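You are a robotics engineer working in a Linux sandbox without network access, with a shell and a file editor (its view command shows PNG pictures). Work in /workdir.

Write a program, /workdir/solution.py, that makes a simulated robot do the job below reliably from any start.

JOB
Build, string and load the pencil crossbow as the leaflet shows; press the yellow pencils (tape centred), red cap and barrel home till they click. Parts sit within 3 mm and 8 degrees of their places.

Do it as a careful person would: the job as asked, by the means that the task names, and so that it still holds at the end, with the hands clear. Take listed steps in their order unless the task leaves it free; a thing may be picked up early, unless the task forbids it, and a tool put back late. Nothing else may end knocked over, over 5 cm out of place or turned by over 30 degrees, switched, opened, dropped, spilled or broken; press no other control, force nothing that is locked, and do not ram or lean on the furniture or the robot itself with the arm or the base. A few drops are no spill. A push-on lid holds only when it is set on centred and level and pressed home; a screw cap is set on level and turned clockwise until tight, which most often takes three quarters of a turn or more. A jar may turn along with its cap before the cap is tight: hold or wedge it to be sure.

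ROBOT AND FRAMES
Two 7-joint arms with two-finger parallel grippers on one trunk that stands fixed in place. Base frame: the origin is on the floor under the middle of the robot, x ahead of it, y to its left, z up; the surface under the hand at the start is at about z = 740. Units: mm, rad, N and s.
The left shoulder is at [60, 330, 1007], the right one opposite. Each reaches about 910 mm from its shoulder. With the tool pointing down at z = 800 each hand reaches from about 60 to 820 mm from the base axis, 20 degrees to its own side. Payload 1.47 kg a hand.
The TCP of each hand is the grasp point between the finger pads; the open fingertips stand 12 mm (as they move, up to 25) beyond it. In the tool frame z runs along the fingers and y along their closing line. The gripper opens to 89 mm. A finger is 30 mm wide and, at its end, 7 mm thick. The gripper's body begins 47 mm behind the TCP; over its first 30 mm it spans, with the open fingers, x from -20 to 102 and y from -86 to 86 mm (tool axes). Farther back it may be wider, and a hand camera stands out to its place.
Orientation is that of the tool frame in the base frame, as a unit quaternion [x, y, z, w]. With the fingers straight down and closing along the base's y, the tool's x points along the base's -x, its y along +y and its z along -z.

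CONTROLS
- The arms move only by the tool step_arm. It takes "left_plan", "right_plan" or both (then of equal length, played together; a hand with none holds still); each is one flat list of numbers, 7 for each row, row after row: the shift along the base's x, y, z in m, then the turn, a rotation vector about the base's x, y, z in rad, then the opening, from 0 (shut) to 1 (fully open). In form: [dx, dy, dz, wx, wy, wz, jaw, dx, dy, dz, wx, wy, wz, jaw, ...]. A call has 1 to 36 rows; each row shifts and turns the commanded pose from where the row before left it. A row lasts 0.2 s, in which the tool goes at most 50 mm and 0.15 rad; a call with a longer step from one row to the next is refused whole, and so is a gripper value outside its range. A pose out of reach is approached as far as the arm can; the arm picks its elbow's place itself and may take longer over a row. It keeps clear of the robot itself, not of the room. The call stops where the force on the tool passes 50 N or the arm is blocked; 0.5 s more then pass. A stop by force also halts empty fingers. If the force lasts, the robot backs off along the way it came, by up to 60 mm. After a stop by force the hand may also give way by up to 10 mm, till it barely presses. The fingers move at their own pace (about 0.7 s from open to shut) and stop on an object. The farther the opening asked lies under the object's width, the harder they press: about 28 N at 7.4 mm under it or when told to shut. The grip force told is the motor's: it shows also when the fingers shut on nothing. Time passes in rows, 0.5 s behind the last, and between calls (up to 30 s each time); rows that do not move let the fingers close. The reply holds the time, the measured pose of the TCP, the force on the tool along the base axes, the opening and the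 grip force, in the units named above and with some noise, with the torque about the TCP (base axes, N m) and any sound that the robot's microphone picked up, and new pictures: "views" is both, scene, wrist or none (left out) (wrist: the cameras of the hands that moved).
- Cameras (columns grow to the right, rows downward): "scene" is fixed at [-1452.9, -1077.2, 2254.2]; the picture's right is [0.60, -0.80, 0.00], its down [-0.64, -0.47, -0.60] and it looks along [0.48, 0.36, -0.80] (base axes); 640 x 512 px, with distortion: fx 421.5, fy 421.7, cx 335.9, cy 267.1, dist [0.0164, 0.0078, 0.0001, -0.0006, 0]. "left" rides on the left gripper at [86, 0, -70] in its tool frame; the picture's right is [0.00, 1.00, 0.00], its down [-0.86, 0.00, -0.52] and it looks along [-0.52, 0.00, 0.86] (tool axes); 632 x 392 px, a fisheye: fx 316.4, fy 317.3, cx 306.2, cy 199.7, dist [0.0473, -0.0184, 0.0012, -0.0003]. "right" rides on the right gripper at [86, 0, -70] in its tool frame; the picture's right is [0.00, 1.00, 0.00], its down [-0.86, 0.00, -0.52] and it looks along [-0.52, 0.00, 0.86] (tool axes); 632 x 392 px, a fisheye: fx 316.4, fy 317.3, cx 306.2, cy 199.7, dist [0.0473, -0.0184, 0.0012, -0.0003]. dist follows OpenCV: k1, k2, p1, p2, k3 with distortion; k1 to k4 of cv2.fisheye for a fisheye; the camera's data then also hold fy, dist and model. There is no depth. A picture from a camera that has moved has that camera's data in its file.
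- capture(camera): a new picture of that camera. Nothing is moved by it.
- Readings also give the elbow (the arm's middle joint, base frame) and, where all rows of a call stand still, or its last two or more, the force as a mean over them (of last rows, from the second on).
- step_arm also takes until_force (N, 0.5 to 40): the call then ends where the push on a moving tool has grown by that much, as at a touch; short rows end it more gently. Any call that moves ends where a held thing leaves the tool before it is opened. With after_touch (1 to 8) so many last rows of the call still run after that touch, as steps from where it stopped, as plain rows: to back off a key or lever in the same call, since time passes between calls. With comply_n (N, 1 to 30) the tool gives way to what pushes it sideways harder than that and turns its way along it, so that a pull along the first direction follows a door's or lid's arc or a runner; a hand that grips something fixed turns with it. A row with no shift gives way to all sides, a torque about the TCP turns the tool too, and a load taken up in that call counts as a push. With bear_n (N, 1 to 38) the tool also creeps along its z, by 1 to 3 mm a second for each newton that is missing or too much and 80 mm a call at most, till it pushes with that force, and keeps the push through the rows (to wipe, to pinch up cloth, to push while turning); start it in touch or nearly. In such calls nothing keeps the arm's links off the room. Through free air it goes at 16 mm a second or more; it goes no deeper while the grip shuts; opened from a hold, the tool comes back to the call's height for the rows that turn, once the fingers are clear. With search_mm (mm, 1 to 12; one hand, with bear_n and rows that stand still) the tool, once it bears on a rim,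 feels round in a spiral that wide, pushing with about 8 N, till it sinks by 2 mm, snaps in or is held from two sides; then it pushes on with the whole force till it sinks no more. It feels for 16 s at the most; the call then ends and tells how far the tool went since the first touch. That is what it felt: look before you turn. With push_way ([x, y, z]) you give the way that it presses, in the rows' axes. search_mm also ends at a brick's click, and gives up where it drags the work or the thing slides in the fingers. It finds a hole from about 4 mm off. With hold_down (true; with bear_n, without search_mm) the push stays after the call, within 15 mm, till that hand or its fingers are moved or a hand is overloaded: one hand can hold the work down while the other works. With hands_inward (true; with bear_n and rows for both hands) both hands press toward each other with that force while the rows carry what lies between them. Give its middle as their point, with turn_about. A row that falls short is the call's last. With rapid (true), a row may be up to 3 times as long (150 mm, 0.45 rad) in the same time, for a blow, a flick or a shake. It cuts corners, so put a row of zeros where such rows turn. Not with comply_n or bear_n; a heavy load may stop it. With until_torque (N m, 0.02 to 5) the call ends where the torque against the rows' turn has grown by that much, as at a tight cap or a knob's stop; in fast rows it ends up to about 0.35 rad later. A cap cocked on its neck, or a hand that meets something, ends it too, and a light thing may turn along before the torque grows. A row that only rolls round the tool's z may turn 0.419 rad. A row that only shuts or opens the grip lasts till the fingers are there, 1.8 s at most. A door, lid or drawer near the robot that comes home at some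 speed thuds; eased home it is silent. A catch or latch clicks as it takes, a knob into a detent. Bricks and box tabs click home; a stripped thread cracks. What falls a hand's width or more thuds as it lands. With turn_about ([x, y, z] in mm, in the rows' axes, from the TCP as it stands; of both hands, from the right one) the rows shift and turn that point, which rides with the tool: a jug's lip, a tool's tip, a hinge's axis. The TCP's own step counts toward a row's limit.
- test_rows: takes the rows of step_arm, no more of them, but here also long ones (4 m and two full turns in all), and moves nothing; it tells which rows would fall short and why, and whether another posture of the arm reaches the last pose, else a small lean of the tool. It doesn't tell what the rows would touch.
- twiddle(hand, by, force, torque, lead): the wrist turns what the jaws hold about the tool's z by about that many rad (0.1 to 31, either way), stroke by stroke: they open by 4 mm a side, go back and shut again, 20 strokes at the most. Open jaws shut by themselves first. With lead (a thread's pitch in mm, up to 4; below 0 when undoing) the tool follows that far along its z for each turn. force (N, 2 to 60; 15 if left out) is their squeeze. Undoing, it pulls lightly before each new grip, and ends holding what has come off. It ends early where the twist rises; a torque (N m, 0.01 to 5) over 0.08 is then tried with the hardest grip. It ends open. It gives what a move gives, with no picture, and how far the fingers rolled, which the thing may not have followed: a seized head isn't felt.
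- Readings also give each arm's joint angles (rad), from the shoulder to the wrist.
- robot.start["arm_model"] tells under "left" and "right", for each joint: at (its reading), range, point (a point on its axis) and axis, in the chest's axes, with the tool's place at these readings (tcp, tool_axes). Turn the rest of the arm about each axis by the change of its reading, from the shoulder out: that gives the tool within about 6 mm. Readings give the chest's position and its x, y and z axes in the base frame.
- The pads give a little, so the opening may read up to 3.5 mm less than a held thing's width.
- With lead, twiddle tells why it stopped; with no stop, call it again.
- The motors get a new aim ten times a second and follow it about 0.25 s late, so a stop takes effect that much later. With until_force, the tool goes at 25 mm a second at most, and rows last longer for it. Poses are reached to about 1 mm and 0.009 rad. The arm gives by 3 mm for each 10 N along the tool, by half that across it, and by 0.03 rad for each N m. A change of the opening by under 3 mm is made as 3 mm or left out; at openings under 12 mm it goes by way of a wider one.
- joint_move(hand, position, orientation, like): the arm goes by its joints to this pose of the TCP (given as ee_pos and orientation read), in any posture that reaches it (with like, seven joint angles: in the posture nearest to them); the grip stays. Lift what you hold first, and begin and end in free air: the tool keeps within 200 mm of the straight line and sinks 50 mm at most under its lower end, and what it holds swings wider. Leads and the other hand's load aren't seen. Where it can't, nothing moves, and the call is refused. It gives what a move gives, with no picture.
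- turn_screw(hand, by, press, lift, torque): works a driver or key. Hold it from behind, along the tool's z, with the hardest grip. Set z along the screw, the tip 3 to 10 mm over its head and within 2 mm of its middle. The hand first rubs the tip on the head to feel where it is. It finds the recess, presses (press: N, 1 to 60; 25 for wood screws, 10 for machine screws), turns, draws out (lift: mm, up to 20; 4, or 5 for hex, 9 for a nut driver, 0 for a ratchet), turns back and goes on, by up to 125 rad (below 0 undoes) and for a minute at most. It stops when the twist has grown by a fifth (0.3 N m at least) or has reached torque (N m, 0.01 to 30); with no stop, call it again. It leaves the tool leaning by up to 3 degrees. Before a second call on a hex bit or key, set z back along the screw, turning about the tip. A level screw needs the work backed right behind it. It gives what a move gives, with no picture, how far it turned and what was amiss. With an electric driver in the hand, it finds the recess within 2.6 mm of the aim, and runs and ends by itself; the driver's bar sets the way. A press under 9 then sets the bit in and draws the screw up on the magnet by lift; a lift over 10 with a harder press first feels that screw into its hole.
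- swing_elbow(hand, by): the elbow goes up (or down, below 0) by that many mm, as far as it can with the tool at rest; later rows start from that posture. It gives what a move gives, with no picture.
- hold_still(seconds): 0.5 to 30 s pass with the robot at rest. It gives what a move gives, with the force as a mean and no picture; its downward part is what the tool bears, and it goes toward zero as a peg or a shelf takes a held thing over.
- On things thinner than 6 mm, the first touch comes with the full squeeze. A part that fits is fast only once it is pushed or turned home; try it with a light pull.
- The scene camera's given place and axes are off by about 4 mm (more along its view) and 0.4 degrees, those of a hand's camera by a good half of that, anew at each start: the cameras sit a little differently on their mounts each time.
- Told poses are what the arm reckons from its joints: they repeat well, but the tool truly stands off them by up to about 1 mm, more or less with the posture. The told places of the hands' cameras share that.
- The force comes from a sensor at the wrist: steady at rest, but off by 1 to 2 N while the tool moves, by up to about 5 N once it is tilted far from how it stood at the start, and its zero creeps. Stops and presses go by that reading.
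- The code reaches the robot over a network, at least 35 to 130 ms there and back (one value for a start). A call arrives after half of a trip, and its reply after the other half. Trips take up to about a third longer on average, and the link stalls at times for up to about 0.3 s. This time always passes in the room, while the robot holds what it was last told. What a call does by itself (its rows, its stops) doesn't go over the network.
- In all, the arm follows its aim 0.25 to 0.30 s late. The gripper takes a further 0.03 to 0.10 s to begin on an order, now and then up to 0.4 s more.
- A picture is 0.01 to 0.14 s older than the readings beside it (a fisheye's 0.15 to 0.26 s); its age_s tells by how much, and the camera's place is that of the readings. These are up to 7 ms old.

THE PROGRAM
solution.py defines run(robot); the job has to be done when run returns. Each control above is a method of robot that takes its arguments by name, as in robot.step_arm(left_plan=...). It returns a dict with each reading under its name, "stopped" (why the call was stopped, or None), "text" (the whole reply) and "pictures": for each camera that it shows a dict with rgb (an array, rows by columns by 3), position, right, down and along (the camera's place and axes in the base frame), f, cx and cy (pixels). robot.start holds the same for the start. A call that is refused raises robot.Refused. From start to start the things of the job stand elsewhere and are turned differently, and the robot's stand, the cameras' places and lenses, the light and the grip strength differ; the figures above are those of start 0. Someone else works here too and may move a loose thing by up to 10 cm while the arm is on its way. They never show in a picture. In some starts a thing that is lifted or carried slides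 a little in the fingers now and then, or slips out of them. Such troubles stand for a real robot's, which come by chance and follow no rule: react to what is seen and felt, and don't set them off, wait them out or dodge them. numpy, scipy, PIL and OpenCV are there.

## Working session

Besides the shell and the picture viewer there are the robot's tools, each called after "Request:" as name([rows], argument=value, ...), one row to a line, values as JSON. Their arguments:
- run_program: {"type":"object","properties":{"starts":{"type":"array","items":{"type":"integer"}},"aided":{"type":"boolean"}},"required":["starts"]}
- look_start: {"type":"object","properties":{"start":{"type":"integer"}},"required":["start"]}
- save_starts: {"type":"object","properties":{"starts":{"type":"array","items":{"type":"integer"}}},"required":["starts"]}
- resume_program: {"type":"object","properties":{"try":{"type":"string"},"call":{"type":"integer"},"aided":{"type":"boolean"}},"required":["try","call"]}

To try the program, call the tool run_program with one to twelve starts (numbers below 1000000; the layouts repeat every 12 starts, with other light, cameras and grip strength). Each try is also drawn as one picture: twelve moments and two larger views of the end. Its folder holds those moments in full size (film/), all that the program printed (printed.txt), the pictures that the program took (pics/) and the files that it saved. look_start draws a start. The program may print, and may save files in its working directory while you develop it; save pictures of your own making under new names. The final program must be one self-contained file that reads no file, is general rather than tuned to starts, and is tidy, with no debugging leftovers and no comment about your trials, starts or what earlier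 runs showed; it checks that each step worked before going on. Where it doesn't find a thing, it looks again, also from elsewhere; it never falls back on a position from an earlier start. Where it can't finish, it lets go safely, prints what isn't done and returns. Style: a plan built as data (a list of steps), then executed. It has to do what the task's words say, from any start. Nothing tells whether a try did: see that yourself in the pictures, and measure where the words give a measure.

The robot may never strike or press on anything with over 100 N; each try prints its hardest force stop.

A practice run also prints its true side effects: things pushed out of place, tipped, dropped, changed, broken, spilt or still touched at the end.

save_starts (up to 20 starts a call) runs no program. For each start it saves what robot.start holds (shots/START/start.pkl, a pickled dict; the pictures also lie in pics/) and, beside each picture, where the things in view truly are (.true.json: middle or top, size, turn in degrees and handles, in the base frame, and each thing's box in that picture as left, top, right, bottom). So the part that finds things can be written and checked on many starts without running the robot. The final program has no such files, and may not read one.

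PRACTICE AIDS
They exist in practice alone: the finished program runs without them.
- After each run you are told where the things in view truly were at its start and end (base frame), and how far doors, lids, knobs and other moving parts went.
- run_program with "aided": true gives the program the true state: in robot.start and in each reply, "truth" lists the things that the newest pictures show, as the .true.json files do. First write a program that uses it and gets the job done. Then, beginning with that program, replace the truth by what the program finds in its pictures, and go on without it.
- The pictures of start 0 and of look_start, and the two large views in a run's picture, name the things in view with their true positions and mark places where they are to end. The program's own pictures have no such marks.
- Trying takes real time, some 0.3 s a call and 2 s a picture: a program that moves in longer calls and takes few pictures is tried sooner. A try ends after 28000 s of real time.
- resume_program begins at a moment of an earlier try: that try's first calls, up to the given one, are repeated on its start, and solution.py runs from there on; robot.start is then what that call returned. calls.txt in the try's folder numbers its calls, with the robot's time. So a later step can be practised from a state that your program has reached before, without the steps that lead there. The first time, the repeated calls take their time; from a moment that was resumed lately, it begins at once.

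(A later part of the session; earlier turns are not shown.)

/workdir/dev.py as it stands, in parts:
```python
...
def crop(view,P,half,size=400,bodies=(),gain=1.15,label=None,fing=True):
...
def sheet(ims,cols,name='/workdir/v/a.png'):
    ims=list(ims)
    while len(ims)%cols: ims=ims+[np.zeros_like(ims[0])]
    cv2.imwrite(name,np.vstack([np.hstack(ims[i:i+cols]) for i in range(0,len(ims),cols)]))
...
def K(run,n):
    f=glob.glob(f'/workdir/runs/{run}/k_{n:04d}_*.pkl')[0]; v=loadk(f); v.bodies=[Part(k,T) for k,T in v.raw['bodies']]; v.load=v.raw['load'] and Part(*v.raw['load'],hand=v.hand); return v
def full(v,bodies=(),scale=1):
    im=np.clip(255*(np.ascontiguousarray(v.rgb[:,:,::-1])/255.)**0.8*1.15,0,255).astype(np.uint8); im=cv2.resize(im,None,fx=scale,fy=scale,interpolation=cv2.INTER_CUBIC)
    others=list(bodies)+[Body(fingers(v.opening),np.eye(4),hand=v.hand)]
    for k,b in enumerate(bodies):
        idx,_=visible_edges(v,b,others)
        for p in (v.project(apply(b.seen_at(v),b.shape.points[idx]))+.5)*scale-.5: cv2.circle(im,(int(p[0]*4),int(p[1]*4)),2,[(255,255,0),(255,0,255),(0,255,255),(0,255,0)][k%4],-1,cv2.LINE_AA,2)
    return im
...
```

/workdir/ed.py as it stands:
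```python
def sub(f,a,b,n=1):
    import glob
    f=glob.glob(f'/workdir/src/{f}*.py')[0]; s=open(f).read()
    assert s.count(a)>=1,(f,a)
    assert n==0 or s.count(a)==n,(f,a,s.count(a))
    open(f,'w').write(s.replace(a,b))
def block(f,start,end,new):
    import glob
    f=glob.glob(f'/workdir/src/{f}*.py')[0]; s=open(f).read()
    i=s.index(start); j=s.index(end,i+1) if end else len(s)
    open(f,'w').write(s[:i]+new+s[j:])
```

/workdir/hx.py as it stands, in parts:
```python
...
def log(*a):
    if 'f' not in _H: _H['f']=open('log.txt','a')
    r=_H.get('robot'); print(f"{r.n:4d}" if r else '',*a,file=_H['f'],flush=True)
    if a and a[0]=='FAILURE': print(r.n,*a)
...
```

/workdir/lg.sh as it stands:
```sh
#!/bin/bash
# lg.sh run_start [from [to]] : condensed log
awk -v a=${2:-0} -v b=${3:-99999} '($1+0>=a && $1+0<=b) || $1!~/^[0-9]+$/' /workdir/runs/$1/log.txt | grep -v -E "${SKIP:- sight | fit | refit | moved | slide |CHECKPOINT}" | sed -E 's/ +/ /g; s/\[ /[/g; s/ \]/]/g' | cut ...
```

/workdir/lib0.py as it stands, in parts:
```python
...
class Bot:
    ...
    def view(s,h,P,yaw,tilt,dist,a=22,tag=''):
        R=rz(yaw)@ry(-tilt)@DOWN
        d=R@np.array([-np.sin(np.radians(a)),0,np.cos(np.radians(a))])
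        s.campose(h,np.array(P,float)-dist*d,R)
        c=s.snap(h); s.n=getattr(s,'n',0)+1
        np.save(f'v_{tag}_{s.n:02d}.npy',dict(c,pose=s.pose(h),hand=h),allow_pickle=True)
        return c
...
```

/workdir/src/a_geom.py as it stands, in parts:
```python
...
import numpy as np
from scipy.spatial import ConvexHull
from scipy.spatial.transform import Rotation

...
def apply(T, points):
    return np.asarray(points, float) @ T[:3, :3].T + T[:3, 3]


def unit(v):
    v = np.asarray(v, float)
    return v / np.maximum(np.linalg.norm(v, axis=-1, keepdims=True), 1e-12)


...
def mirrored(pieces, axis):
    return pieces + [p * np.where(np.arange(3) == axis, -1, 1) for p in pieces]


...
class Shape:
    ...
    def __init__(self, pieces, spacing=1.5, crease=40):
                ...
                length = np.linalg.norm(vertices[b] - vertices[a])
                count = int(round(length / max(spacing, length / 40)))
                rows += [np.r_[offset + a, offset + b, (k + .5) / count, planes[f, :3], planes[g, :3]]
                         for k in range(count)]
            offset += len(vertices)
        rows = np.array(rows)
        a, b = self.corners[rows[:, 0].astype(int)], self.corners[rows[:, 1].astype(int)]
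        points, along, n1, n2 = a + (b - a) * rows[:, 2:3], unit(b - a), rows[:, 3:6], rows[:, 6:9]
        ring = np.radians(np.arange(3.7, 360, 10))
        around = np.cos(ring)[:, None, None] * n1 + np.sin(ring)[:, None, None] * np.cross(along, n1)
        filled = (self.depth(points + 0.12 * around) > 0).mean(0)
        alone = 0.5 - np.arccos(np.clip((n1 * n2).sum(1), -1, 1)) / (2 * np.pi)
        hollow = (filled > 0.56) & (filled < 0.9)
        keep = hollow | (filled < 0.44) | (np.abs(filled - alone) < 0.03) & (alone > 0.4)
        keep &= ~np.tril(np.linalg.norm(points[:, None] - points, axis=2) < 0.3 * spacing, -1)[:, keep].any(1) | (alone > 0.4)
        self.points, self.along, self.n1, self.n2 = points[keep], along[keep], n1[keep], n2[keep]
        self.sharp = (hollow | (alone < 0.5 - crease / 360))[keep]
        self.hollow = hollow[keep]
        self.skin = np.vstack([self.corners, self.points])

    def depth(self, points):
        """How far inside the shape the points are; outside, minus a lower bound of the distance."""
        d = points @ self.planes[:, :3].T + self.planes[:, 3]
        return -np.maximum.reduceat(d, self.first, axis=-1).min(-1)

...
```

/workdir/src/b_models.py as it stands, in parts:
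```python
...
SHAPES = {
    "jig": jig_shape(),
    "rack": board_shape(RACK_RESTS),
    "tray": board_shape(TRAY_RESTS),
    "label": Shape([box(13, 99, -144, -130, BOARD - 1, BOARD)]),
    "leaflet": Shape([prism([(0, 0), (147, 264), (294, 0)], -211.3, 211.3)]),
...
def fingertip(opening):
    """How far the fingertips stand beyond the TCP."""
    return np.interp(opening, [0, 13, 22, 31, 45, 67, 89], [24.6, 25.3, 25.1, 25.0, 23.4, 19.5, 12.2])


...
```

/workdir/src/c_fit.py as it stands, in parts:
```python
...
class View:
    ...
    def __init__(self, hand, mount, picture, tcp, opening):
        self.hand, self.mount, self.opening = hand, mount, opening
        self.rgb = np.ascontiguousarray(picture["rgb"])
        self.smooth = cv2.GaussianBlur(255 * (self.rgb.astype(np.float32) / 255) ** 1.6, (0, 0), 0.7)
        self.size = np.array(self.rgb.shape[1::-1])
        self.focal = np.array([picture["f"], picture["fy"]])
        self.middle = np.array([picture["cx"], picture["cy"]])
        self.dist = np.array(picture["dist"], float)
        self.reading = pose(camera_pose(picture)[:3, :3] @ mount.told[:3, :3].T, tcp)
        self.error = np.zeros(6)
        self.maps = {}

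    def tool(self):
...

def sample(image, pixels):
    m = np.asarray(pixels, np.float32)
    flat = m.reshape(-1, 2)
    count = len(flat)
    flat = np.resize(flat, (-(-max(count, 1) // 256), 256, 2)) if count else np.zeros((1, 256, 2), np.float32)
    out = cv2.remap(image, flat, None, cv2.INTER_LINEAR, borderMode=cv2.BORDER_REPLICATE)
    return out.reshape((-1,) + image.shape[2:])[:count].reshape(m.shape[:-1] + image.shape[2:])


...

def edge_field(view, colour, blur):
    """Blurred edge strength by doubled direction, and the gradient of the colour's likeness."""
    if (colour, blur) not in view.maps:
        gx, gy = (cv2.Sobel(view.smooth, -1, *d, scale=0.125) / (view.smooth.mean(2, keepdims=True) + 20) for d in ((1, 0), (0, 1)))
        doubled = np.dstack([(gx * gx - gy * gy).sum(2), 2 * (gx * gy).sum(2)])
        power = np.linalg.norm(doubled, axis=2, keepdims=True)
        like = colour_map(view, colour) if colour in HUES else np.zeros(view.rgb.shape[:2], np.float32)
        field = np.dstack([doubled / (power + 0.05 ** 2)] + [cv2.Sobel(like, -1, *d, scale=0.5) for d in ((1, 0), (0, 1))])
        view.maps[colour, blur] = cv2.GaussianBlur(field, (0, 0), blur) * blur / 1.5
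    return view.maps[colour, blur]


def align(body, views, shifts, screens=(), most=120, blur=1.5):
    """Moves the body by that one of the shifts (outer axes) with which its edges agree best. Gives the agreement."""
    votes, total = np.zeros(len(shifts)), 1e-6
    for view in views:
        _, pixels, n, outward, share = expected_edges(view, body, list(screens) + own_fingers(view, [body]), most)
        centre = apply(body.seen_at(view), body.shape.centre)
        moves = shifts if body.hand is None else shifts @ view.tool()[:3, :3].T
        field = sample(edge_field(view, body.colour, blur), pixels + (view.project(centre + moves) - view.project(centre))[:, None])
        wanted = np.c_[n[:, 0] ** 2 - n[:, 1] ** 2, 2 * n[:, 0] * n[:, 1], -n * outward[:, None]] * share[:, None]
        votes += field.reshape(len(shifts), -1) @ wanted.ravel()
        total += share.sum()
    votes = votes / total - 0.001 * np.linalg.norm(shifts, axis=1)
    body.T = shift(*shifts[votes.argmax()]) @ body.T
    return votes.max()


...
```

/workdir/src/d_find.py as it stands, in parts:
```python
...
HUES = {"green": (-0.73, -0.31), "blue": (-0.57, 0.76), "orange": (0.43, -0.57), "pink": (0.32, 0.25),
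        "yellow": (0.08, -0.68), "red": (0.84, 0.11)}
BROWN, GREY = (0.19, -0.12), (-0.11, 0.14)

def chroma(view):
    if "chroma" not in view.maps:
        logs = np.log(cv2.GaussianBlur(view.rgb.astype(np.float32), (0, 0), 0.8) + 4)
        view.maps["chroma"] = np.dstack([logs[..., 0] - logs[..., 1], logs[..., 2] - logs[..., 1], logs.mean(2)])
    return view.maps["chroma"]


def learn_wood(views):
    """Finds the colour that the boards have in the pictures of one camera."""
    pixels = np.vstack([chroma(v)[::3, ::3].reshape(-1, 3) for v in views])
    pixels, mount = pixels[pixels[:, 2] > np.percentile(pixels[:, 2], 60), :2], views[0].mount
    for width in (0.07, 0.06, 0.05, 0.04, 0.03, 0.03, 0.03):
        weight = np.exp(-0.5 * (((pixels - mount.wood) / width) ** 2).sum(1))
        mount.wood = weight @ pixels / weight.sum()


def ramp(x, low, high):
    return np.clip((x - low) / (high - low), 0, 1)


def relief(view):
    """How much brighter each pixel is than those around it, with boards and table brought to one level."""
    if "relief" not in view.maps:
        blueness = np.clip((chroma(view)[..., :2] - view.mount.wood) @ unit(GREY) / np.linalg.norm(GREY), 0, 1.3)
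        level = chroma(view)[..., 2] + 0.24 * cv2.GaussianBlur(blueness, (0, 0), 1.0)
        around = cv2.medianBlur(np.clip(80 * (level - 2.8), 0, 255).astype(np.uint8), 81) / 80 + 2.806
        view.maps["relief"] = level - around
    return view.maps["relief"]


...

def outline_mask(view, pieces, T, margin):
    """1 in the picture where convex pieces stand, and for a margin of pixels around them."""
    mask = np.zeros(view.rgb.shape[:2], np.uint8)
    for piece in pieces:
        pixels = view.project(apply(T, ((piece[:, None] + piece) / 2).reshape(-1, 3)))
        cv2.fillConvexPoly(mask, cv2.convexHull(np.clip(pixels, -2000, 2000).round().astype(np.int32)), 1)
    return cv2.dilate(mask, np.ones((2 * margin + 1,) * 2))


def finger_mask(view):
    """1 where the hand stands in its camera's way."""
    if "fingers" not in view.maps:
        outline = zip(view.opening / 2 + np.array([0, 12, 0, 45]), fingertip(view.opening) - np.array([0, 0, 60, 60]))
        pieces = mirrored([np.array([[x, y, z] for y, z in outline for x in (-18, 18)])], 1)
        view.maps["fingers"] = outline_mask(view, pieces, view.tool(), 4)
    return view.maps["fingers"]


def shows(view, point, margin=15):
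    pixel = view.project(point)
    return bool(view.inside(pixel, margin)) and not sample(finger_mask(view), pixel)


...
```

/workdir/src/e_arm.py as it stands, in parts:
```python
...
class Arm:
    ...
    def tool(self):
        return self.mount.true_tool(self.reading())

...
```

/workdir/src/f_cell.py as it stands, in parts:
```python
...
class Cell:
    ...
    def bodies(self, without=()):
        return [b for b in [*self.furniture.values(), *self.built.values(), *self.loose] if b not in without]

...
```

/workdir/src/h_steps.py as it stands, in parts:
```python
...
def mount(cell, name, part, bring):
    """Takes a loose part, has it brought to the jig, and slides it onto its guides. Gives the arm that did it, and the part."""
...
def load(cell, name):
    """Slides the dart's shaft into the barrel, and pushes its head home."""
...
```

```bash
cd /workdir && export OMP_NUM_THREADS=1 && cp -r src bak/src_d && grep -n "maps" src/*.py dev.py dry.py hx.py | cut -c1-140; cat > e1.py <<'E'
from ed import *
sub('a','from scipy.spatial import ConvexHull\n','from scipy.spatial import ConvexHull, cKDTree\n')
block('b' if False else 'a','        ring = np.radians(np.arange(3.7','        self.points, self.along','''        around = [np.cos(a) * n1 + np.sin(a) * np.cross(along, n1) for a in np.radians(np.arange(3.7, 360, 10))]
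        filled = np.mean([self.depth(points + 0.12 * way) > 0 for way in around], axis=0)
        alone = 0.5 - np.arccos(np.clip((n1 * n2).sum(1), -1, 1)) / (2 * np.pi)
        hollow = (filled > 0.56) & (filled < 0.9)
        keep = hollow | (filled < 0.44) | (np.abs(filled - alone) < 0.03) & (alone > 0.4)
        first, double = cKDTree(points).query_pairs(0.3 * spacing, output_type="ndarray").T
        keep[double[keep[first] & (alone[double] <= 0.4)]] = False
''')
sub('c','''        self.error = np.zeros(6)
        self.maps = {}
''','''        self.error = np.zeros(6)
''')
block('c','def edge_field','def align','''@functools.lru_cache(6)
def edge_field(view, colour, blur):
    """Blurred edge strength by doubled direction, and the gradient of the colour's likeness."""
    level = view.smooth.mean(2, keepdims=True) + 20
    gx, gy = (slope / level for slope in gradient(view.smooth))
    doubled = np.dstack([(gx * gx - gy * gy).sum(2), 2 * (gx * gy).sum(2)])
    power = np.linalg.norm(doubled, axis=2, keepdims=True)
    like = colour_map(view, colour) if colour in HUES else np.zeros(view.rgb.shape[:2], np.float32)
    field = np.dstack([doubled / (power + 0.05 ** 2), *gradient(4 * like)])
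    return cv2.GaussianBlur(field, (0, 0), blur) * (blur / 1.5)


''')
sub('c','def sample(image, pixels):','''def gradient(image):
    return [cv2.Sobel(image, -1, *order, scale=0.125) for order in ((1, 0), (0, 1))]


def sample(image, pixels):''')
block('d','def chroma','def learn_wood','''@functools.lru_cache(8)
def chroma(view):
    """Each pixel's colour, as two logs of ratios, and the log of its brightness."""
    logs = np.log(cv2.GaussianBlur(view.rgb.astype(np.float32), (0, 0), 0.8) + 4)
    return np.dstack([logs[..., 0] - logs[..., 1], logs[..., 2] - logs[..., 1], logs.mean(2)])


''')
block('d','def relief','def outline_mask','''@functools.lru_cache(8)
def relief(view):
    """How much brighter each pixel is than those around it, with boards and table brought to one level."""
    blueness = np.clip((chroma(view)[..., :2] - view.mount.wood) @ unit(GREY) / np.linalg.norm(GREY), 0, 1.3)
    level = chroma(view)[..., 2] + 0.24 * cv2.GaussianBlur(blueness, (0, 0), 1.0)
    around = cv2.medianBlur(np.clip(80 * (level - 2.8), 0, 255).astype(np.uint8), 81) / 80 + 2.806
    return (level - around).astype(np.float32)


@functools.lru_cache(24)
def colour_map(view, colour):
    """How much each pixel looks like the colour, from 0 to 1."""
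    tint, light = chroma(view)[..., :2] - np.float32(view.mount.wood), chroma(view)[..., 2]
    if colour in HUES:
        size, way = np.linalg.norm(HUES[colour]), unit(HUES[colour])
        along, across = tint @ way, tint @ [-way[1], way[0]]
        like = ramp(along / size, 0.3, 0.6) * np.exp(-(across / (0.06 + 0.25 * np.abs(along))) ** 2)
    elif colour == "wood":
        like = np.exp(-0.5 * (tint ** 2).sum(2) / 0.055 ** 2)
    elif colour == "brown":
        like = np.exp(-0.5 * ((tint - BROWN) ** 2).sum(2) / 0.09 ** 2) * ramp(-relief(view), 0, 0.2)
    elif colour == "black":
        like = ramp(-relief(view), 0.4, 0.8) * ramp(tint @ unit(BROWN), 0.15, 0.05)
    elif colour == "rough":
        slope = np.sqrt(np.square(gradient(chroma(view) * np.float32([1.5, 1.5, 1]))).sum((0, 3)))
        vivid = cv2.dilate(ramp(np.linalg.norm(tint - [-0.05, 0.05], axis=2), 0.2, 0.35), np.ones((7, 7)))
        like = ramp(slope, 0.018, 0.04) * (1 - vivid)
    elif colour == "print":
        fine = light - cv2.GaussianBlur(light, (0, 0), 3)
        like = ramp(cv2.GaussianBlur(np.abs(fine), (0, 0), 4), 0.015, 0.04)
    else:
        stands_out = np.maximum(ramp(relief(view), 0.05, 0.15), 0.6 * ramp(-relief(view), 0.12, 0.3))
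        like = stands_out * ramp(np.linalg.norm(tint - [-0.06, 0.06], axis=2), 0.14, 0.08)
    return like.astype(np.float32)


''')
block('d','def finger_mask','def shows','''@functools.lru_cache(8)
def finger_mask(view):
    """1 where the hand stands in its camera's way."""
    outline = zip(view.opening / 2 + np.array([0, 12, 0, 45]), fingertip(view.opening) - np.array([0, 0, 60, 60]))
    pieces = mirrored([np.array([[x, y, z] for y, z in outline for x in (-18, 18)])], 1)
    return outline_mask(view, pieces, view.tool(), 4)


''')
E
python - <<'E'
from dev import *
import pickle
pickle.dump({k:s.points for k,s in SHAPES.items()},open('v/pts.pkl','wb'))
E
python e1.py && sed -i '$d' m3.py && python m3.py | awk 'NR<12 || NR%6==0 || /parts/' && python - <<'E'
from dev import *
o=pickle.load(open('v/pts.pkl','rb')); print({k:(len(o[k]),len(s.points)) for k,s in SHAPES.items()})
E
```

```text
src/c_fit.py:44:        self.maps = {}
src/c_fit.py:196:    if (colour, blur) not in view.maps:
src/c_fit.py:202:        view.maps[colour, blur] = cv2.GaussianBlur(field, (0, 0), blur) * blur / 1.5
src/c_fit.py:203:    return view.maps[colour, blur]
src/d_find.py:10:    if "chroma" not in view.maps:
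src/d_find.py:12:        view.maps["chroma"] = np.dstack([logs[..., 0] - logs[..., 1], logs[..., 2] - logs[..., 1], logs.mean(2)])
src/d_find.py:13:    return view.maps["chroma"]
src/d_find.py:31:    if "relief" not in view.maps:
src/d_find.py:35:        view.maps["relief"] = level - around
src/d_find.py:36:    return view.maps["relief"]
src/d_find.py:41:    if colour not in view.maps:
src/d_find.py:63:        view.maps[colour] = like.astype(np.float32)
src/d_find.py:64:    return view.maps[colour]
src/d_find.py:78:    if "fingers" not in view.maps:
src/d_find.py:81:        view.maps["fingers"] = outline_mask(view, pieces, view.tool(), 4)
src/d_find.py:82:    return view.maps["fingers"]
src/d_find.py:131:    maps = {}
src/d_find.py:133:        if (colour, height) not in maps:
src/d_find.py:134:            maps[colour, height] = np.pad(atlas(views, colour, height, area, known), margin)
src/d_find.py:135:    rows, columns = np.array(next(iter(maps.values())).shape) - 2 * margin
src/d_find.py:142:                part += maps[colour, height][i:i + rows, j:j + columns]
dev.py:60:    v.smooth=cv2.GaussianBlur(255*(v.rgb.astype(np.float32)/255)**1.6,(0,0),0.7); v.size=np.array(v.rgb.shape[1::-1]); v.maps={}; 
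start 10 MB peak 10 cpu 0.0
imports 77 MB peak 77 cpu 0.2
models 94 MB peak 94 cpu 0.5
views 190 MB peak 190 cpu 0.6
jig 235 MB peak 235 cpu 1.3
rack 247 MB peak 246 cpu 2.1
tray 247 MB peak 246 cpu 2.6
leaflet 247 MB peak 246 cpu 3.1
cal 290 MB peak 293 cpu 4.2
refit 264 MB peak 293 cpu 4.7
('      sight', 'saddle') 264 MB peak 293 cpu 4.8
('      fit', 'saddle') 265 MB peak 293 cpu 5.1
('      fit', 'tip') 249 MB peak 293 cpu 8.9
('      fit', 'green') 249 MB peak 293 cpu 9.6
('      fit', 'barrel') 252 MB peak 293 cpu 10.1
('      sight', 'peg') 260 MB peak 293 cpu 11.1
('      fit', 'peg') 260 MB peak 293 cpu 15.3
('      fit', 'band') 260 MB peak 293 cpu 20.0
parts 260 MB peak 293 cpu 20.0
{'jig': (1832, 1832), 'rack': (1496, 1496), 'tray': (504, 504), 'label': (200, 200), 'leaflet': (360, 360), 'saddle': (456, 456), 'cap': (902, 902), 'band': (408, 408), 'peg': (808, 808), 'tip': (544, 544), 'yellow': (390, 390), 'green': (276, 276), 'barrel': (672, 672), 'dart': (840, 840)}
```

```bash
cd /workdir && export OMP_NUM_THREADS=1 && cat > e1.py <<'E'
from ed import *
sub('c','''        self.smooth = cv2.GaussianBlur(255 * (self.rgb.astype(np.float32) / 255) ** 1.6, (0, 0), 0.7)
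''','')
sub('c','def gradient(image):','''@functools.lru_cache(10)
def smooth(view):
    """The picture with its grain evened out, and nearer to linear in the light."""
    return cv2.GaussianBlur(255 * (view.rgb.astype(np.float32) / 255) ** 1.6, (0, 0), 0.7)


def gradient(image):''')
sub('c','view.smooth','smooth(view)',0)
E
python e1.py; sed -i 's/v.smooth=cv2.GaussianBlur(255\*(v.rgb.astype(np.float32)\/255)\*\*1.6,(0,0),0.7); //' dev.py; python m3.py | tail -1; grep -n "\.smooth" *.py src/*.py | cut -c1-100; grep CHECKPOINT runs/023_start18/log.txt; SKIP="CHECKPOINT" ./lg.sh 023_start18 1069 1260
```

```text
parts 262 MB peak 270 cpu 21.6
e1.py:2:sub('c','''        self.smooth = cv2.GaussianBlur(255 * (self.rgb.astype(np.float32) / 255) 
e1.py:11:sub('c','view.smooth','smooth(view)',0)
solution.py:346:        self.smooth = cv2.GaussianBlur(255 * (self.rgb.astype(np.float32) / 255) ** 
solution.py:464:    profile = sum(sample(view.smooth, line + k * side) for k in (-1.5, 0, 1.5)) / 3
solution.py:506:        gx, gy = (cv2.Sobel(view.smooth, -1, *d, scale=0.125) / (view.smooth.mean(2,
 205 CHECKPOINT 1 cpu 93
 241 CHECKPOINT 2 cpu 96
 261 CHECKPOINT 3 cpu 96
 298 CHECKPOINT 4 cpu 101
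 317 CHECKPOINT 5 cpu 101
 355 CHECKPOINT 6 cpu 104
 393 CHECKPOINT 7 cpu 108
 436 CHECKPOINT 8 cpu 113
 456 CHECKPOINT 9 cpu 113
 537 CHECKPOINT 10 cpu 117
 622 CHECKPOINT 11 cpu 124
 712 CHECKPOINT 12 cpu 140
 792 CHECKPOINT 13 cpu 187
 832 CHECKPOINT 14 cpu 190
 851 CHECKPOINT 15 cpu 190
 947 CHECKPOINT 16 cpu 209
1069 CHECKPOINT 17 cpu 234
1069 refit jig 0.75 1136
1069 moved jig [0.1 0.41 0. -0. 0. 0.05]
1069 verify left tip [0.04 -0.02 0.1 -0. 2.18 0.06] [0.8, 0.8] ERR [-0.43 -0.44 -0.09] true yaw 91.0 tilt 3
1069 STEP load dart 0 1613.9
1081 refit rack 0.19 1054
1081 sight dart 0.72 [442.05 259.95 801.]
1081 sight dart 0.38 [412.05 274.95 766.]
1081 fit dart [448.87 264.7 791.39] tilt 22 [0.12 0.06 0.17]
1081 sight dart 2.09 [428.05 278.95 766.]
1081 sight dart 1.14 [380.05 305.95 780.]
1081 sight dart 1.07 [458.05 257.95 815.]
1081 fit dart [429.84 278.42 767.4] tilt 0 [0.79 0.35 1.13]
1081 studied dart [429.53 278.47 767.1] tilt 0.2 yaw -173.1 0.83 ERR [-0.47 -0.53 1.1] true yaw -173.0 tilt 8
1081 choose dart 384 168 1 1 left cost 0.29 w 3 open 14 drop 0.0 tip [-19. 0. -5.] lean 0>0 yaw -173>-89 seatcost 0.0
1085 last look [-0.28 -0.22 -0. -0. -0.02 0.08] 0.77 0.83
1091 picked [-0.32 0.11 0.24 0.44 0.17 0.14] opening 3.1 width 3 force [-0.1 -0.5 -0.4]
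1096 refit jig 0.91 68
1096 refit jig 0.91 68
1096 FAILURE the jig is not where it was load>mount>enter>sight_load
1096 STEP load dart 1 1649.7
1104 lowered [0.39 0.12 1.27 0.08 0.08 -0.08] touch
1138 refit jig 0.73 3132
1138 moved jig [0.19 0. 0. -0. 0. 0.01]
1138 refit rack 0.73 4317
1138 moved rack [-9.55 5.24 0. 0. 0. 0.63]
1138 refit tray 0.67 1229
1138 moved tray [0.51 0.35 0. 0. -0. -0.03]
1138 sight dart 1.84 [398. -131. 765.]
1138 sight dart 1.09 [722. -512. 809.]
1138 fit dart [402.38 -133.61 753.8] tilt 2 [0.86 0.3 1.17]
1145 refit tray 0.78 272
1145 moved tray [-0.72 -0.12 0. -0. -0. 0.08]
1145 sight dart 0.54 [387.38 -151.61 815.]
1145 sight dart 0.45 [384.38 -118.61 787.]
1145 sight dart 2.02 [403.38 -129.61 759.]
1145 sight dart 1.23 [439.38 -126.61 815.]
1145 fit dart [402.34 -132.32 754.09] tilt 3 [0.81 0.38 1.19]
1145 studied dart [402.49 -132.31 754.8] tilt 2.7 yaw -89.0 0.82 ERR [-0.51 -0.31 1.8] true yaw -89.0 tilt 9
1145 choose dart 384 196 19 5 right cost 0.31 w 3 open 14 drop 0.0 tip [-19. 0. -2.3] lean 3>0 yaw 91>91 seatcost 0.0
1151 last look [1.13 0.32 -0.05 -0. -0.06 0.01] 0.82 0.82
1158 picked [-0.11 -0.64 -1.93 0.03 -0.24 -0.25] opening 0.0 width 3 force [-0.2 -0.3 3.1]
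1160 FAILURE the fingers did not get hold of the dart load>mount>fetch>pick
1160 STEP load dart 2 1742.0
1167 refit tray 0.5 349
1167 moved tray [-0.03 -1.24 -0. 0. -0. 0.01]
1167 sight dart 0.33 [402.49 -144.31 752.]
1167 fit dart [401.24 -136.53 753.28] tilt 3 [0.36 0.18 0.54]
1167 sight dart 1.92 [403.49 -128.31 752.]
1167 sight dart 1.21 [376.49 -143.31 815.]
1167 fit dart [401.97 -132.38 755.03] tilt 3 [0.82 0.4 1.21]
1167 studied dart [402.04 -132.23 754.66] tilt 2.6 yaw -90.2 0.82 ERR [0.04 -0.23 1.66] true yaw -90.0 tilt 27
1167 choose dart 384 196 10 3 right cost 0.35 w 3 open 14 drop 0.0 tip [-19. 0. -2.3] lean 3>0 yaw -90>-89 seatcost 0.0
1173 last look [-0.49 -0.08 0.02 0. -0.02 -0.11] 0.84 0.82
1180 picked [0.19 -0.05 0.6 0.14 -0.3 0.15] opening 3.1 width 3 force [-0.4 -0.6 0.1]
1185 refit jig 0.89 68
1185 refit jig 0.89 68
1185 FAILURE the jig is not where it was load>mount>enter>sight_load
1185 STEP load dart 3 1773.9
1193 lowered [-0.09 0.28 1.22 -0. 0. 0.32] touch
1230 refit jig 0.74 3096
1230 moved jig [-0.05 0.04 0. 0. 0. -0.01]
1230 refit rack 0.72 4296
1230 moved rack [0.01 0.1 0. 0. 0. -0.01]
1230 refit tray 0.68 1229
1230 moved tray [0.61 1.37 0. 0. -0. -0.07]
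1230 sight dart 1.92 [395. -131. 765.]
1230 sight dart 1.1 [722. -512. 809.]
1230 fit dart [401.61 -132.01 753.27] tilt 3 [0.88 0.31 1.19]
1237 refit tray 0.8 262
1237 moved tray [-0.65 -0.08 0. -0. -0. 0.06]
1237 sight dart 0.52 [386.61 -150.01 815.]
1237 sight dart 0.46 [383.61 -117.01 787.]
1237 sight dart 2.07 [402.61 -131.01 759.]
1237 sight dart 1.22 [438.61 -125.01 815.]
1237 fit dart [401.46 -130.81 754.1] tilt 3 [0.8 0.39 1.19]
1237 studied dart [401.46 -131.02 754.36] tilt 3.0 yaw -88.6 0.81 ERR [-0.54 -0.02 1.36] true yaw -89.0 tilt 27
1237 choose dart 384 196 16 4 right cost 0.45 w 3 open 14 drop 0.0 tip [-19. 0. -2.3] lean 3>0 yaw -89>-89 seatcost 0.0
1243 last look [0.39 -0.01 -0.02 0. -0.02 -0.04] 0.82 0.81
1248 # 1860.0 {'stopped': 'stopped in row 2 (right hand): the held thing left the tool; the commanded pose is now the measured one'}
1248 picked [0.68 0.84 -2.11 -0.1 -0.19 -0.1] opening 0.0 width 3 force [-0.5 -0.6 0.7]
1250 FAILURE the fingers did not get hold of the dart load>mount>fetch>pick
1254 END 1868.0 cpu 250
```

```bash
cd /workdir && export OMP_NUM_THREADS=1 && python - <<'E'
from dev import *
a=K('023_start18',1096); b=K('023_start18',1185)
sheet([full(a,[],1),full(a,a.bodies[:1]+[x for x in a.bodies if x.kind in('barrel','cap','green')]+[a.load],1),full(b,[],1),full(b,b.bodies[:1]+[x for x in b.bodies if x.kind in('barrel','cap','green')]+[b.load],1)],2)
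E
```

```text
(no output)
```

View /workdir/v/a.png

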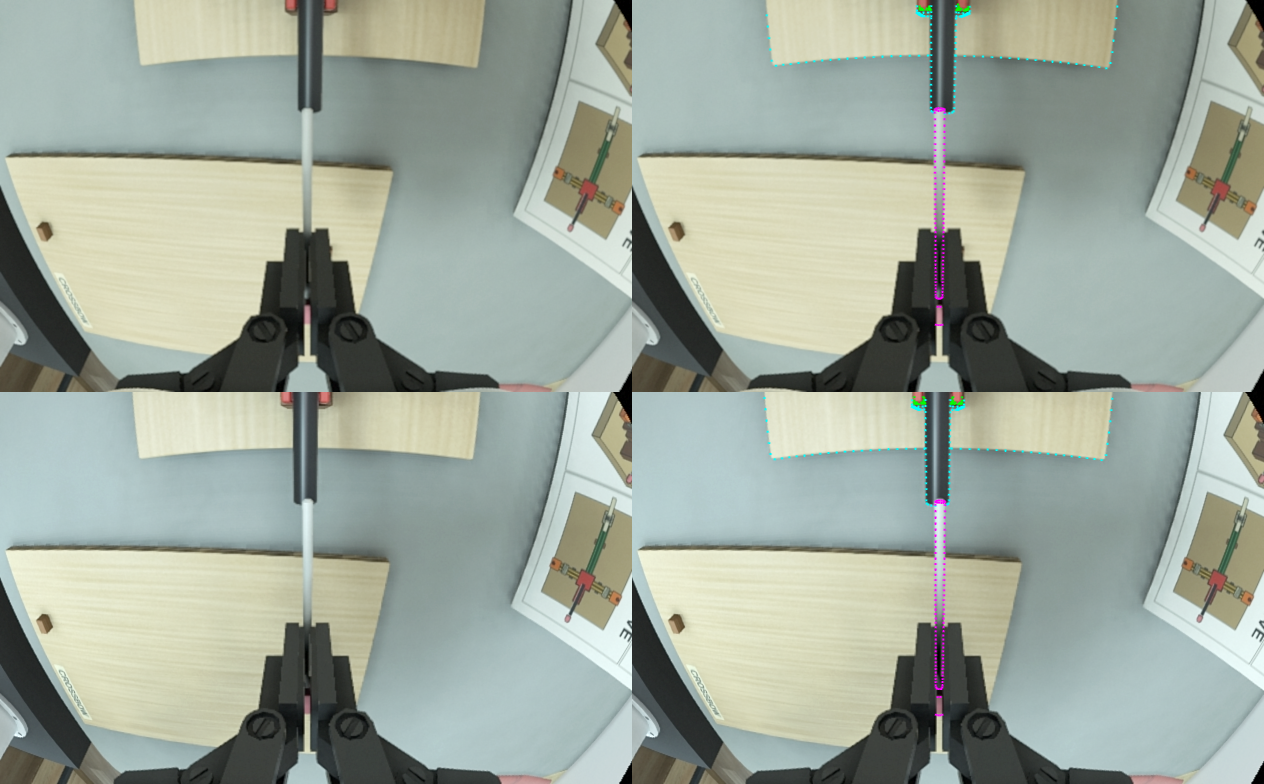

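```bash
cd /workdir && export OMP_NUM_THREADS=1 && sed -n 1150,1162p runs/023_start18/calls.txt | cut -c1-260; sed -n 1243,1252p runs/023_start18/calls.txt | cut -c1-260; python - <<'E'
from dev import *
ims=[]
for n in (1151,1173,1243):
    a=K('023_start18',n); d=[x for x in a.bodies if x.kind=='dart']
    ims+=[crop(a,apply(d[0].T,[-19,0,0]),60,420,[]),crop(a,apply(d[0].T,[-19,0,0]),60,420,d)]
    print([t for t in a.raw['truth'] if 'dart' in t['name']], d[0].T)
sheet(ims[::2]+ims[1::2],3)
E
```

```text
1150 1727.7 s step_arm
1151 1727.9 s capture
1152 1730.0 s step_arm
1153 1732.3 s step_arm
1154 1733.4 s step_arm
1155 1734.6 s step_arm
1156 1735.7 s step_arm
1157 1736.8 s step_arm
1158 1738.6 s step_arm
1159 1739.9 s step_arm
1160 1742.0 s step_arm
1161 1742.2 s test_rows
1162 1743.7 s step_arm
1243 1851.6 s capture
1244 1853.7 s step_arm
1245 1856.0 s step_arm
1246 1857.1 s step_arm
1247 1858.3 s step_arm
1248 1860.0 s step_arm
1249 1861.3 s step_arm
1250 1862.8 s step_arm
1251 1864.0 s step_arm
1252 1866.5 s joint_move
[{'name': 'eraser-tipped dart', 'centre': [403.0, -132.0, 753.0], 'size': [97.0, 12.0, 12.0], 'yaw': -89.0, 'tilt': 9, 'foot_top_z': [744.0, 763.0]}] [[   0.02    1.     -0.    403.06]
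 [  -1.      0.02    0.05 -163.77]
 [   0.05   -0.      1.    756.27]
 [   0.      0.      0.      1.  ]]
[{'name': 'eraser-tipped dart', 'centre': [402.0, -132.0, 753.0], 'size': [97.0, 12.0, 12.0], 'yaw': -90.0, 'tilt': 27, 'foot_top_z': [742.0, 764.0]}] [[  -0.      1.      0.    401.94]
 [  -1.     -0.      0.05 -163.7 ]
 [   0.05   -0.      1.    756.1 ]
 [   0.      0.      0.      1.  ]]
[{'name': 'eraser-tipped dart', 'centre': [402.0, -131.0, 753.0], 'size': [97.0, 12.0, 12.0], 'yaw': -89.0, 'tilt': 27, 'foot_top_z': [742.0, 764.0]}] [[   0.03    1.     -0.    402.25]
 [  -1.      0.03    0.05 -162.47]
 [   0.05   -0.      1.    755.99]
 [   0.      0.      0.      1.  ]]
```

View /workdir/v/a.png

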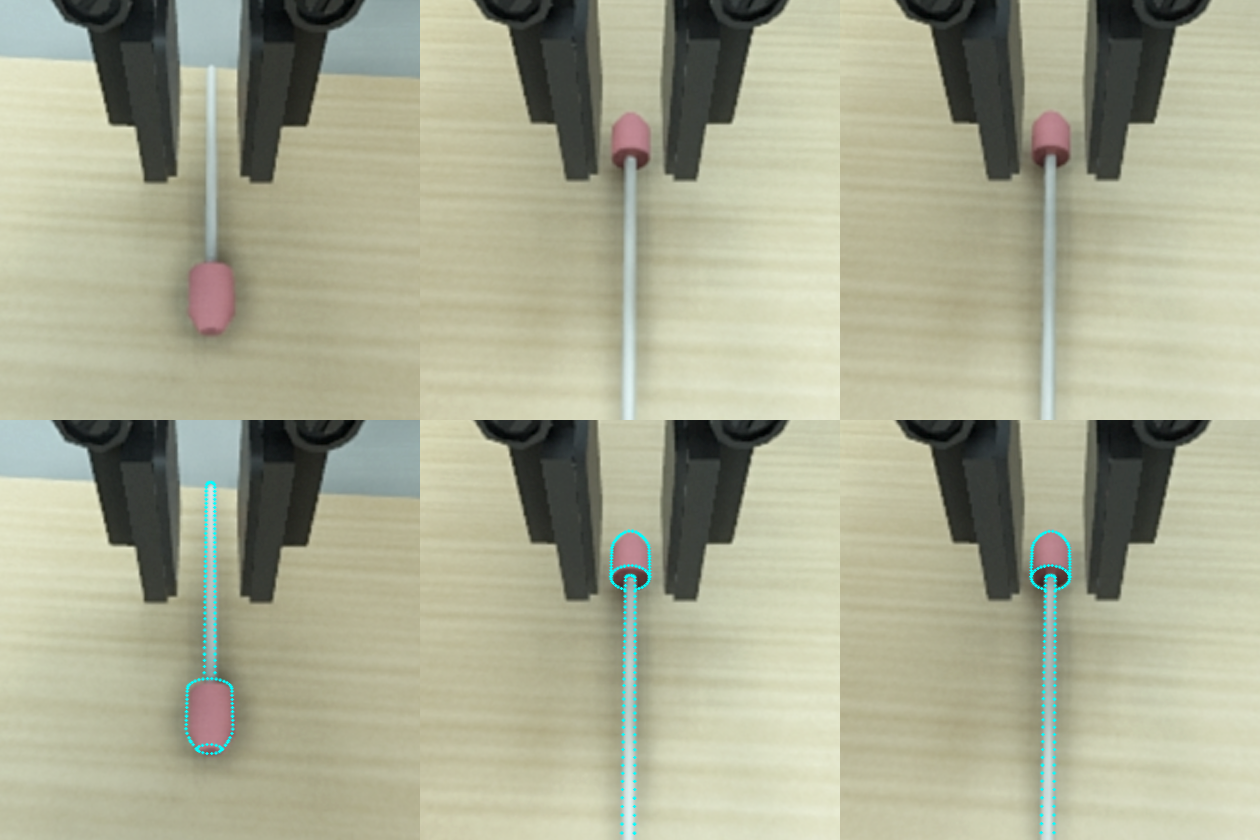

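```bash
cd /workdir && export OMP_NUM_THREADS=1 && grep -h -A1 calibrated runs/0{1,2}*/log.txt | grep -v "^--" | grep -v sight | grep -v refit | tr -s ' ' | cut -c1-260 | head -40; grep -B2 -A12 "calibrated" runs/023_start18/log.txt | head -40 | cut -c1-200
```

```text
 78 calibrated 0.79 [array([-0.73, -2.01, -1.74, -0. , -0. , -0. , -0.01, 0.04, -1.03, 0.03, 0.14, 0.43]), array([ 1.67, 1.45, -0.84, 0. , 0. , -0. , -0.01, -0.54, -2.13, -0.03, -0.14, 0.63])]
 78 moved jig [-0.47 1.7 -0. 0. 0. 0.49]
 78 calibrated 0.79 [array([-0.76, -2.03, -1.76, -0. , -0. , -0. , -0.01, -0.02, -0.92, -0.03, 0.23, 0.35]), array([ 1.6 , 1.44, -0.79, 0. , 0. , -0. , -0.01, -0.41, -2.24, 0.03, -0.23, 0.6 ])]
 78 moved jig [-0.46 1.63 -0. -0. 0. 0.54]
 78 calibrated 0.8 [array([-0.89, 1.37, 2.16, -0. , 0. , -0.01, -0. , 0.38, -1. , -0.26, 0.3 , 0.27]), array([-0.58, 0.28, 2.33, -0. , 0. , -0. , -0.01, -0.5 , -1.18, 0.26, -0.3 , -1.02])]
 78 moved jig [-2.27 1.11 0. -0. 0. 0.28]
 78 calibrated 0.81 [array([ 1.09, -1.97, -1.56, -0. , 0. , 0. , -0.01, 0.64, -2.26, 0.16, -0.01, 0.7 ]), array([-1.81, -0.18, 1.08, 0. , 0.01, -0. , -0.01, -0.18, -2.83, -0.16, 0.01, 0.49])]
 78 moved jig [ 0.34 0.35 -0. 0. 0. 0.06]
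 79 calibrated 0.77 [array([-0.5 , 0.26, -1.35, 0. , -0. , -0. , -0. , 0.23, -0.65, -0.14, 0.17, 0.28]), array([-1.38, -0.82, 1.16, -0. , 0. , -0. , -0. , -0.44, -1.65, 0.14, -0.17, 0.49])]
 79 moved jig [-0.15 2.39 -0. 0. 0.01 0.17]
 79 calibrated 0.79 [array([-3.08, -1.43, 5.17, -0. , 0. , -0. , -0.01, 0.12, -1.29, -0.05, 0.14, -0.45]), array([ 0.05, -0.17, -3.19, -0. , 0. , 0. , -0. , -0.32, -2.48, 0.05, -0.14, 0.67])]
 79 moved jig [-2.26 1.38 -0. 0. 0. 0.31]
 78 calibrated 0.8 [array([-3.08, 2.93, 2.58, -0. , 0. , -0.01, -0.01, 0.76, -1.65, -0.03, -0.24, 0.61]), array([ 0.69, -2.09, 3.28, 0. , 0. , -0. , -0.01, -0.27, -2.89, 0.03, 0.24, 0.6 ])]
 78 moved jig [ 0.07 0.99 -0. 0. 0. -0.38]
 79 calibrated 0.81 [array([ 2.36, 2.24, 2.09, -0. , 0. , -0. , -0.01, 0.43, -1.09, 0.11, -0.28, 0.29]), array([ 0.77, -1.81, -1.2 , 0. , 0. , -0. , -0.01, -0.4 , -1.77, -0.11, 0.28, 0.74])]
 79 moved jig [-1.86 -2.17 -0. -0. 0. 0.5 ]
 77 calibrated 0.79 [array([-0.34, 0.6 , -1.23, -0. , 0. , -0. , -0.01, 0.33, -0.85, -0.04, -0.22, -0.21]), array([-2.22, -1.39, 1.6 , -0. , 0. , -0. , -0. , -0.39, -1.74, 0.04, 0.22, 0.41])]
 77 moved jig [-0.87 1.43 0. -0. 0. 0.16]
 78 calibrated 0.78 [array([ 0.98, -3.24, -2.6 , 0. , 0. , -0. , -0.01, 0.62, -0.99, -0.13, 0.01, 0.04]), array([ 0.54, -1.83, 0.76, -0. , 0. , -0. , -0.01, -0.56, -1.85, 0.13, -0.01, 0.62])]
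 78 moved jig [ 1.57 0.89 -0. 0. 0. -0.17]
 78 calibrated 0.24 [array([-5.93, -1.52, 0.29, 0. , 0.01, 0. , 0. , 3.32, 4.24, -3.51, -1.68, -0.71]), array([-1.85, 0.17, 0.72, 0. , 0. , -0. , -0. , -0.47, -1.94, 3.51, 1.68, 0.48])]
 78 FAILURE the jig was not made out survey>calibrate
 155 calibrated 0.75 [array([-0.13, -0.52, -2.36, -0. , 0. , -0. , -0.01, 0.3 , -1.31, -0.08, -0.07, 0.78]), array([-1.34, -0.25, -0.84, 0. , 0. , -0. , -0.01, -0.56, -1.57, 0.08, 0.07, 0.39])]
 155 moved jig [-6.1 6.52 -0. -0. 0. 0.16]
 78 calibrated 0.77 [array([-1.57, 0.5 , -5.47, -0. , -0. , -0.01, -0. , 0.04, -0.52, 0.07, -0.21, 0.83]), array([-0.72, 1.86, 3.29, 0. , -0. , 0. , -0. , 0.03, -1.85, -0.07, 0.21, 0.24])]
 78 moved jig [-0.66 3.55 -0. 0. 0.01 0.24]
 78 calibrated 0.8 [array([-0.64, -0.89, 3.06, -0. , -0. , -0. , -0.01, 1.26, -0.96, 0.02, -0.36, 0.45]), array([ 2.11, -0.5 , -1.72, 0. , -0. , -0. , -0.01, 0.24, -2.23, -0.02, 0.36, 0.21])]
 78 moved jig [-0.5 0.15 -0. 0. 0. 0.1 ]
 78 calibrated 0.78 [array([-2.63, 0.75, -0.27, -0. , 0. , -0. , -0. , 0.38, -1.04, 0.09, -0.13, 0.47]), array([ 1.62, -3.49, -2.98, 0. , -0. , -0. , -0.01, 0.32, -2.12, -0.09, 0.13, -0.12])]
 78 moved jig [-1.37 3.26 -0. -0. 0. 0.35]
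 79 calibrated 0.8 [array([ 0.51, -0.65, -3.71, -0. , -0. , -0. , -0.01, 0.39, -0.85, 0.2 , 0.15, 0.57]), array([-0.48, 1.45, -0.21, 0. , -0. , -0. , -0. , -0.76, -1.62, -0.2 , -0.15, -0.08])]
 79 moved jig [-1.13 1.34 -0. 0. 0.01 0.02]
 78 calibrated 0.81 [array([ 1.37, 0.91, -2.2 , -0. , 0.01, -0. , -0.01, 0.71, -1.66, 0.06, -0.21, 0.85]), array([-0.1 , 0.93, -0.83, -0. , 0. , -0.01, -0.01, 0.13, -2.76, -0.06, 0.21, 0.85])]
 78 moved jig [-1.94 0.13 -0. -0. 0. 0.57]
  33    furniture tray [ 428.61 -193.42  749.7 ] -92.8 0.54
  33    furniture leaflet [847.42  86.53 872.  ] -2.3 0.36
  78    calibrated 0.24 [array([-5.93, -1.52,  0.29,  0.  ,  0.01,  0.  ,  0.  ,  3.32,  4.24, -3.51, -1.68, -0.71]), array([-1.85,  0.17,  0.72,  0.  ,  0.  , -0.  , -0.  , -0.47, -1.94,  3.51,  1.68
  78 FAILURE the jig was not made out survey>calibrate
  78 STEP lay saddle 1 75.7
 109    furniture jig [527.42  94.02 773.85] -87.5 0.29
 109    furniture rack [470.52 354.76 753.25] -83.4 0.29
 109    furniture tray [ 434.21 -191.55  749.7 ] -92.7 0.45
 109    furniture leaflet [842.03  70.5  872.  ] -1.0 0.23
 155    calibrated 0.75 [array([-0.13, -0.52, -2.36, -0.  ,  0.  , -0.  , -0.01,  0.3 , -1.31, -0.08, -0.07,  0.78]), array([-1.34, -0.25, -0.84,  0.  ,  0.  , -0.  , -0.01, -0.56, -1.57,  0.08,  0.07
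 155       moved jig [-6.1   6.52 -0.   -0.    0.    0.16]
 155       refit rack 0.39 4426
 155       refit tray 0.66 1234
 155       moved tray [ 2.95 -4.07  0.    0.   -0.    0.  ]
 155       sight saddle 0.96 [427.93 -75.34 757.  ]
 155       fit saddle [429.48 -73.78 755.97] tilt 13 [0.51 0.4  1.66]
 155       sight cap 0.99 [ 676.93 -285.34  757.  ]
 155       fit cap [ 676.52 -306.35  749.43] tilt 0 [0.75 0.52 2.08]
 155       sight tip 0.98 [ 352.93 -240.34  757.  ]
 155       fit tip [ 354.26 -235.93  763.31] tilt 0 [0.78 0.47 1.94]
 155       sight tip 0.96 [364.93 -90.34 757.  ]
 155       fit tip [368.62 -89.96 766.32] tilt 17 [0.79 0.45 1.89]
```

```bash
cd /workdir && export OMP_NUM_THREADS=1 && python - <<'E'
from dev import *
import glob
fs=sorted(glob.glob('runs/023_start18/k_10[56]*')); print(fs)
vs=[K('023_start18',int(f.split('k_')[1][:4])) for f in fs[-2:]]
sheet([crop(v,apply(v.bodies[0].T,[0,0,70]),100,640) for v in vs],2)
E
```

```text
['runs/023_start18/k_1055_finishslide.pkl', 'runs/023_start18/k_1066_verify.pkl', 'runs/023_start18/k_1069_verify.pkl']
```

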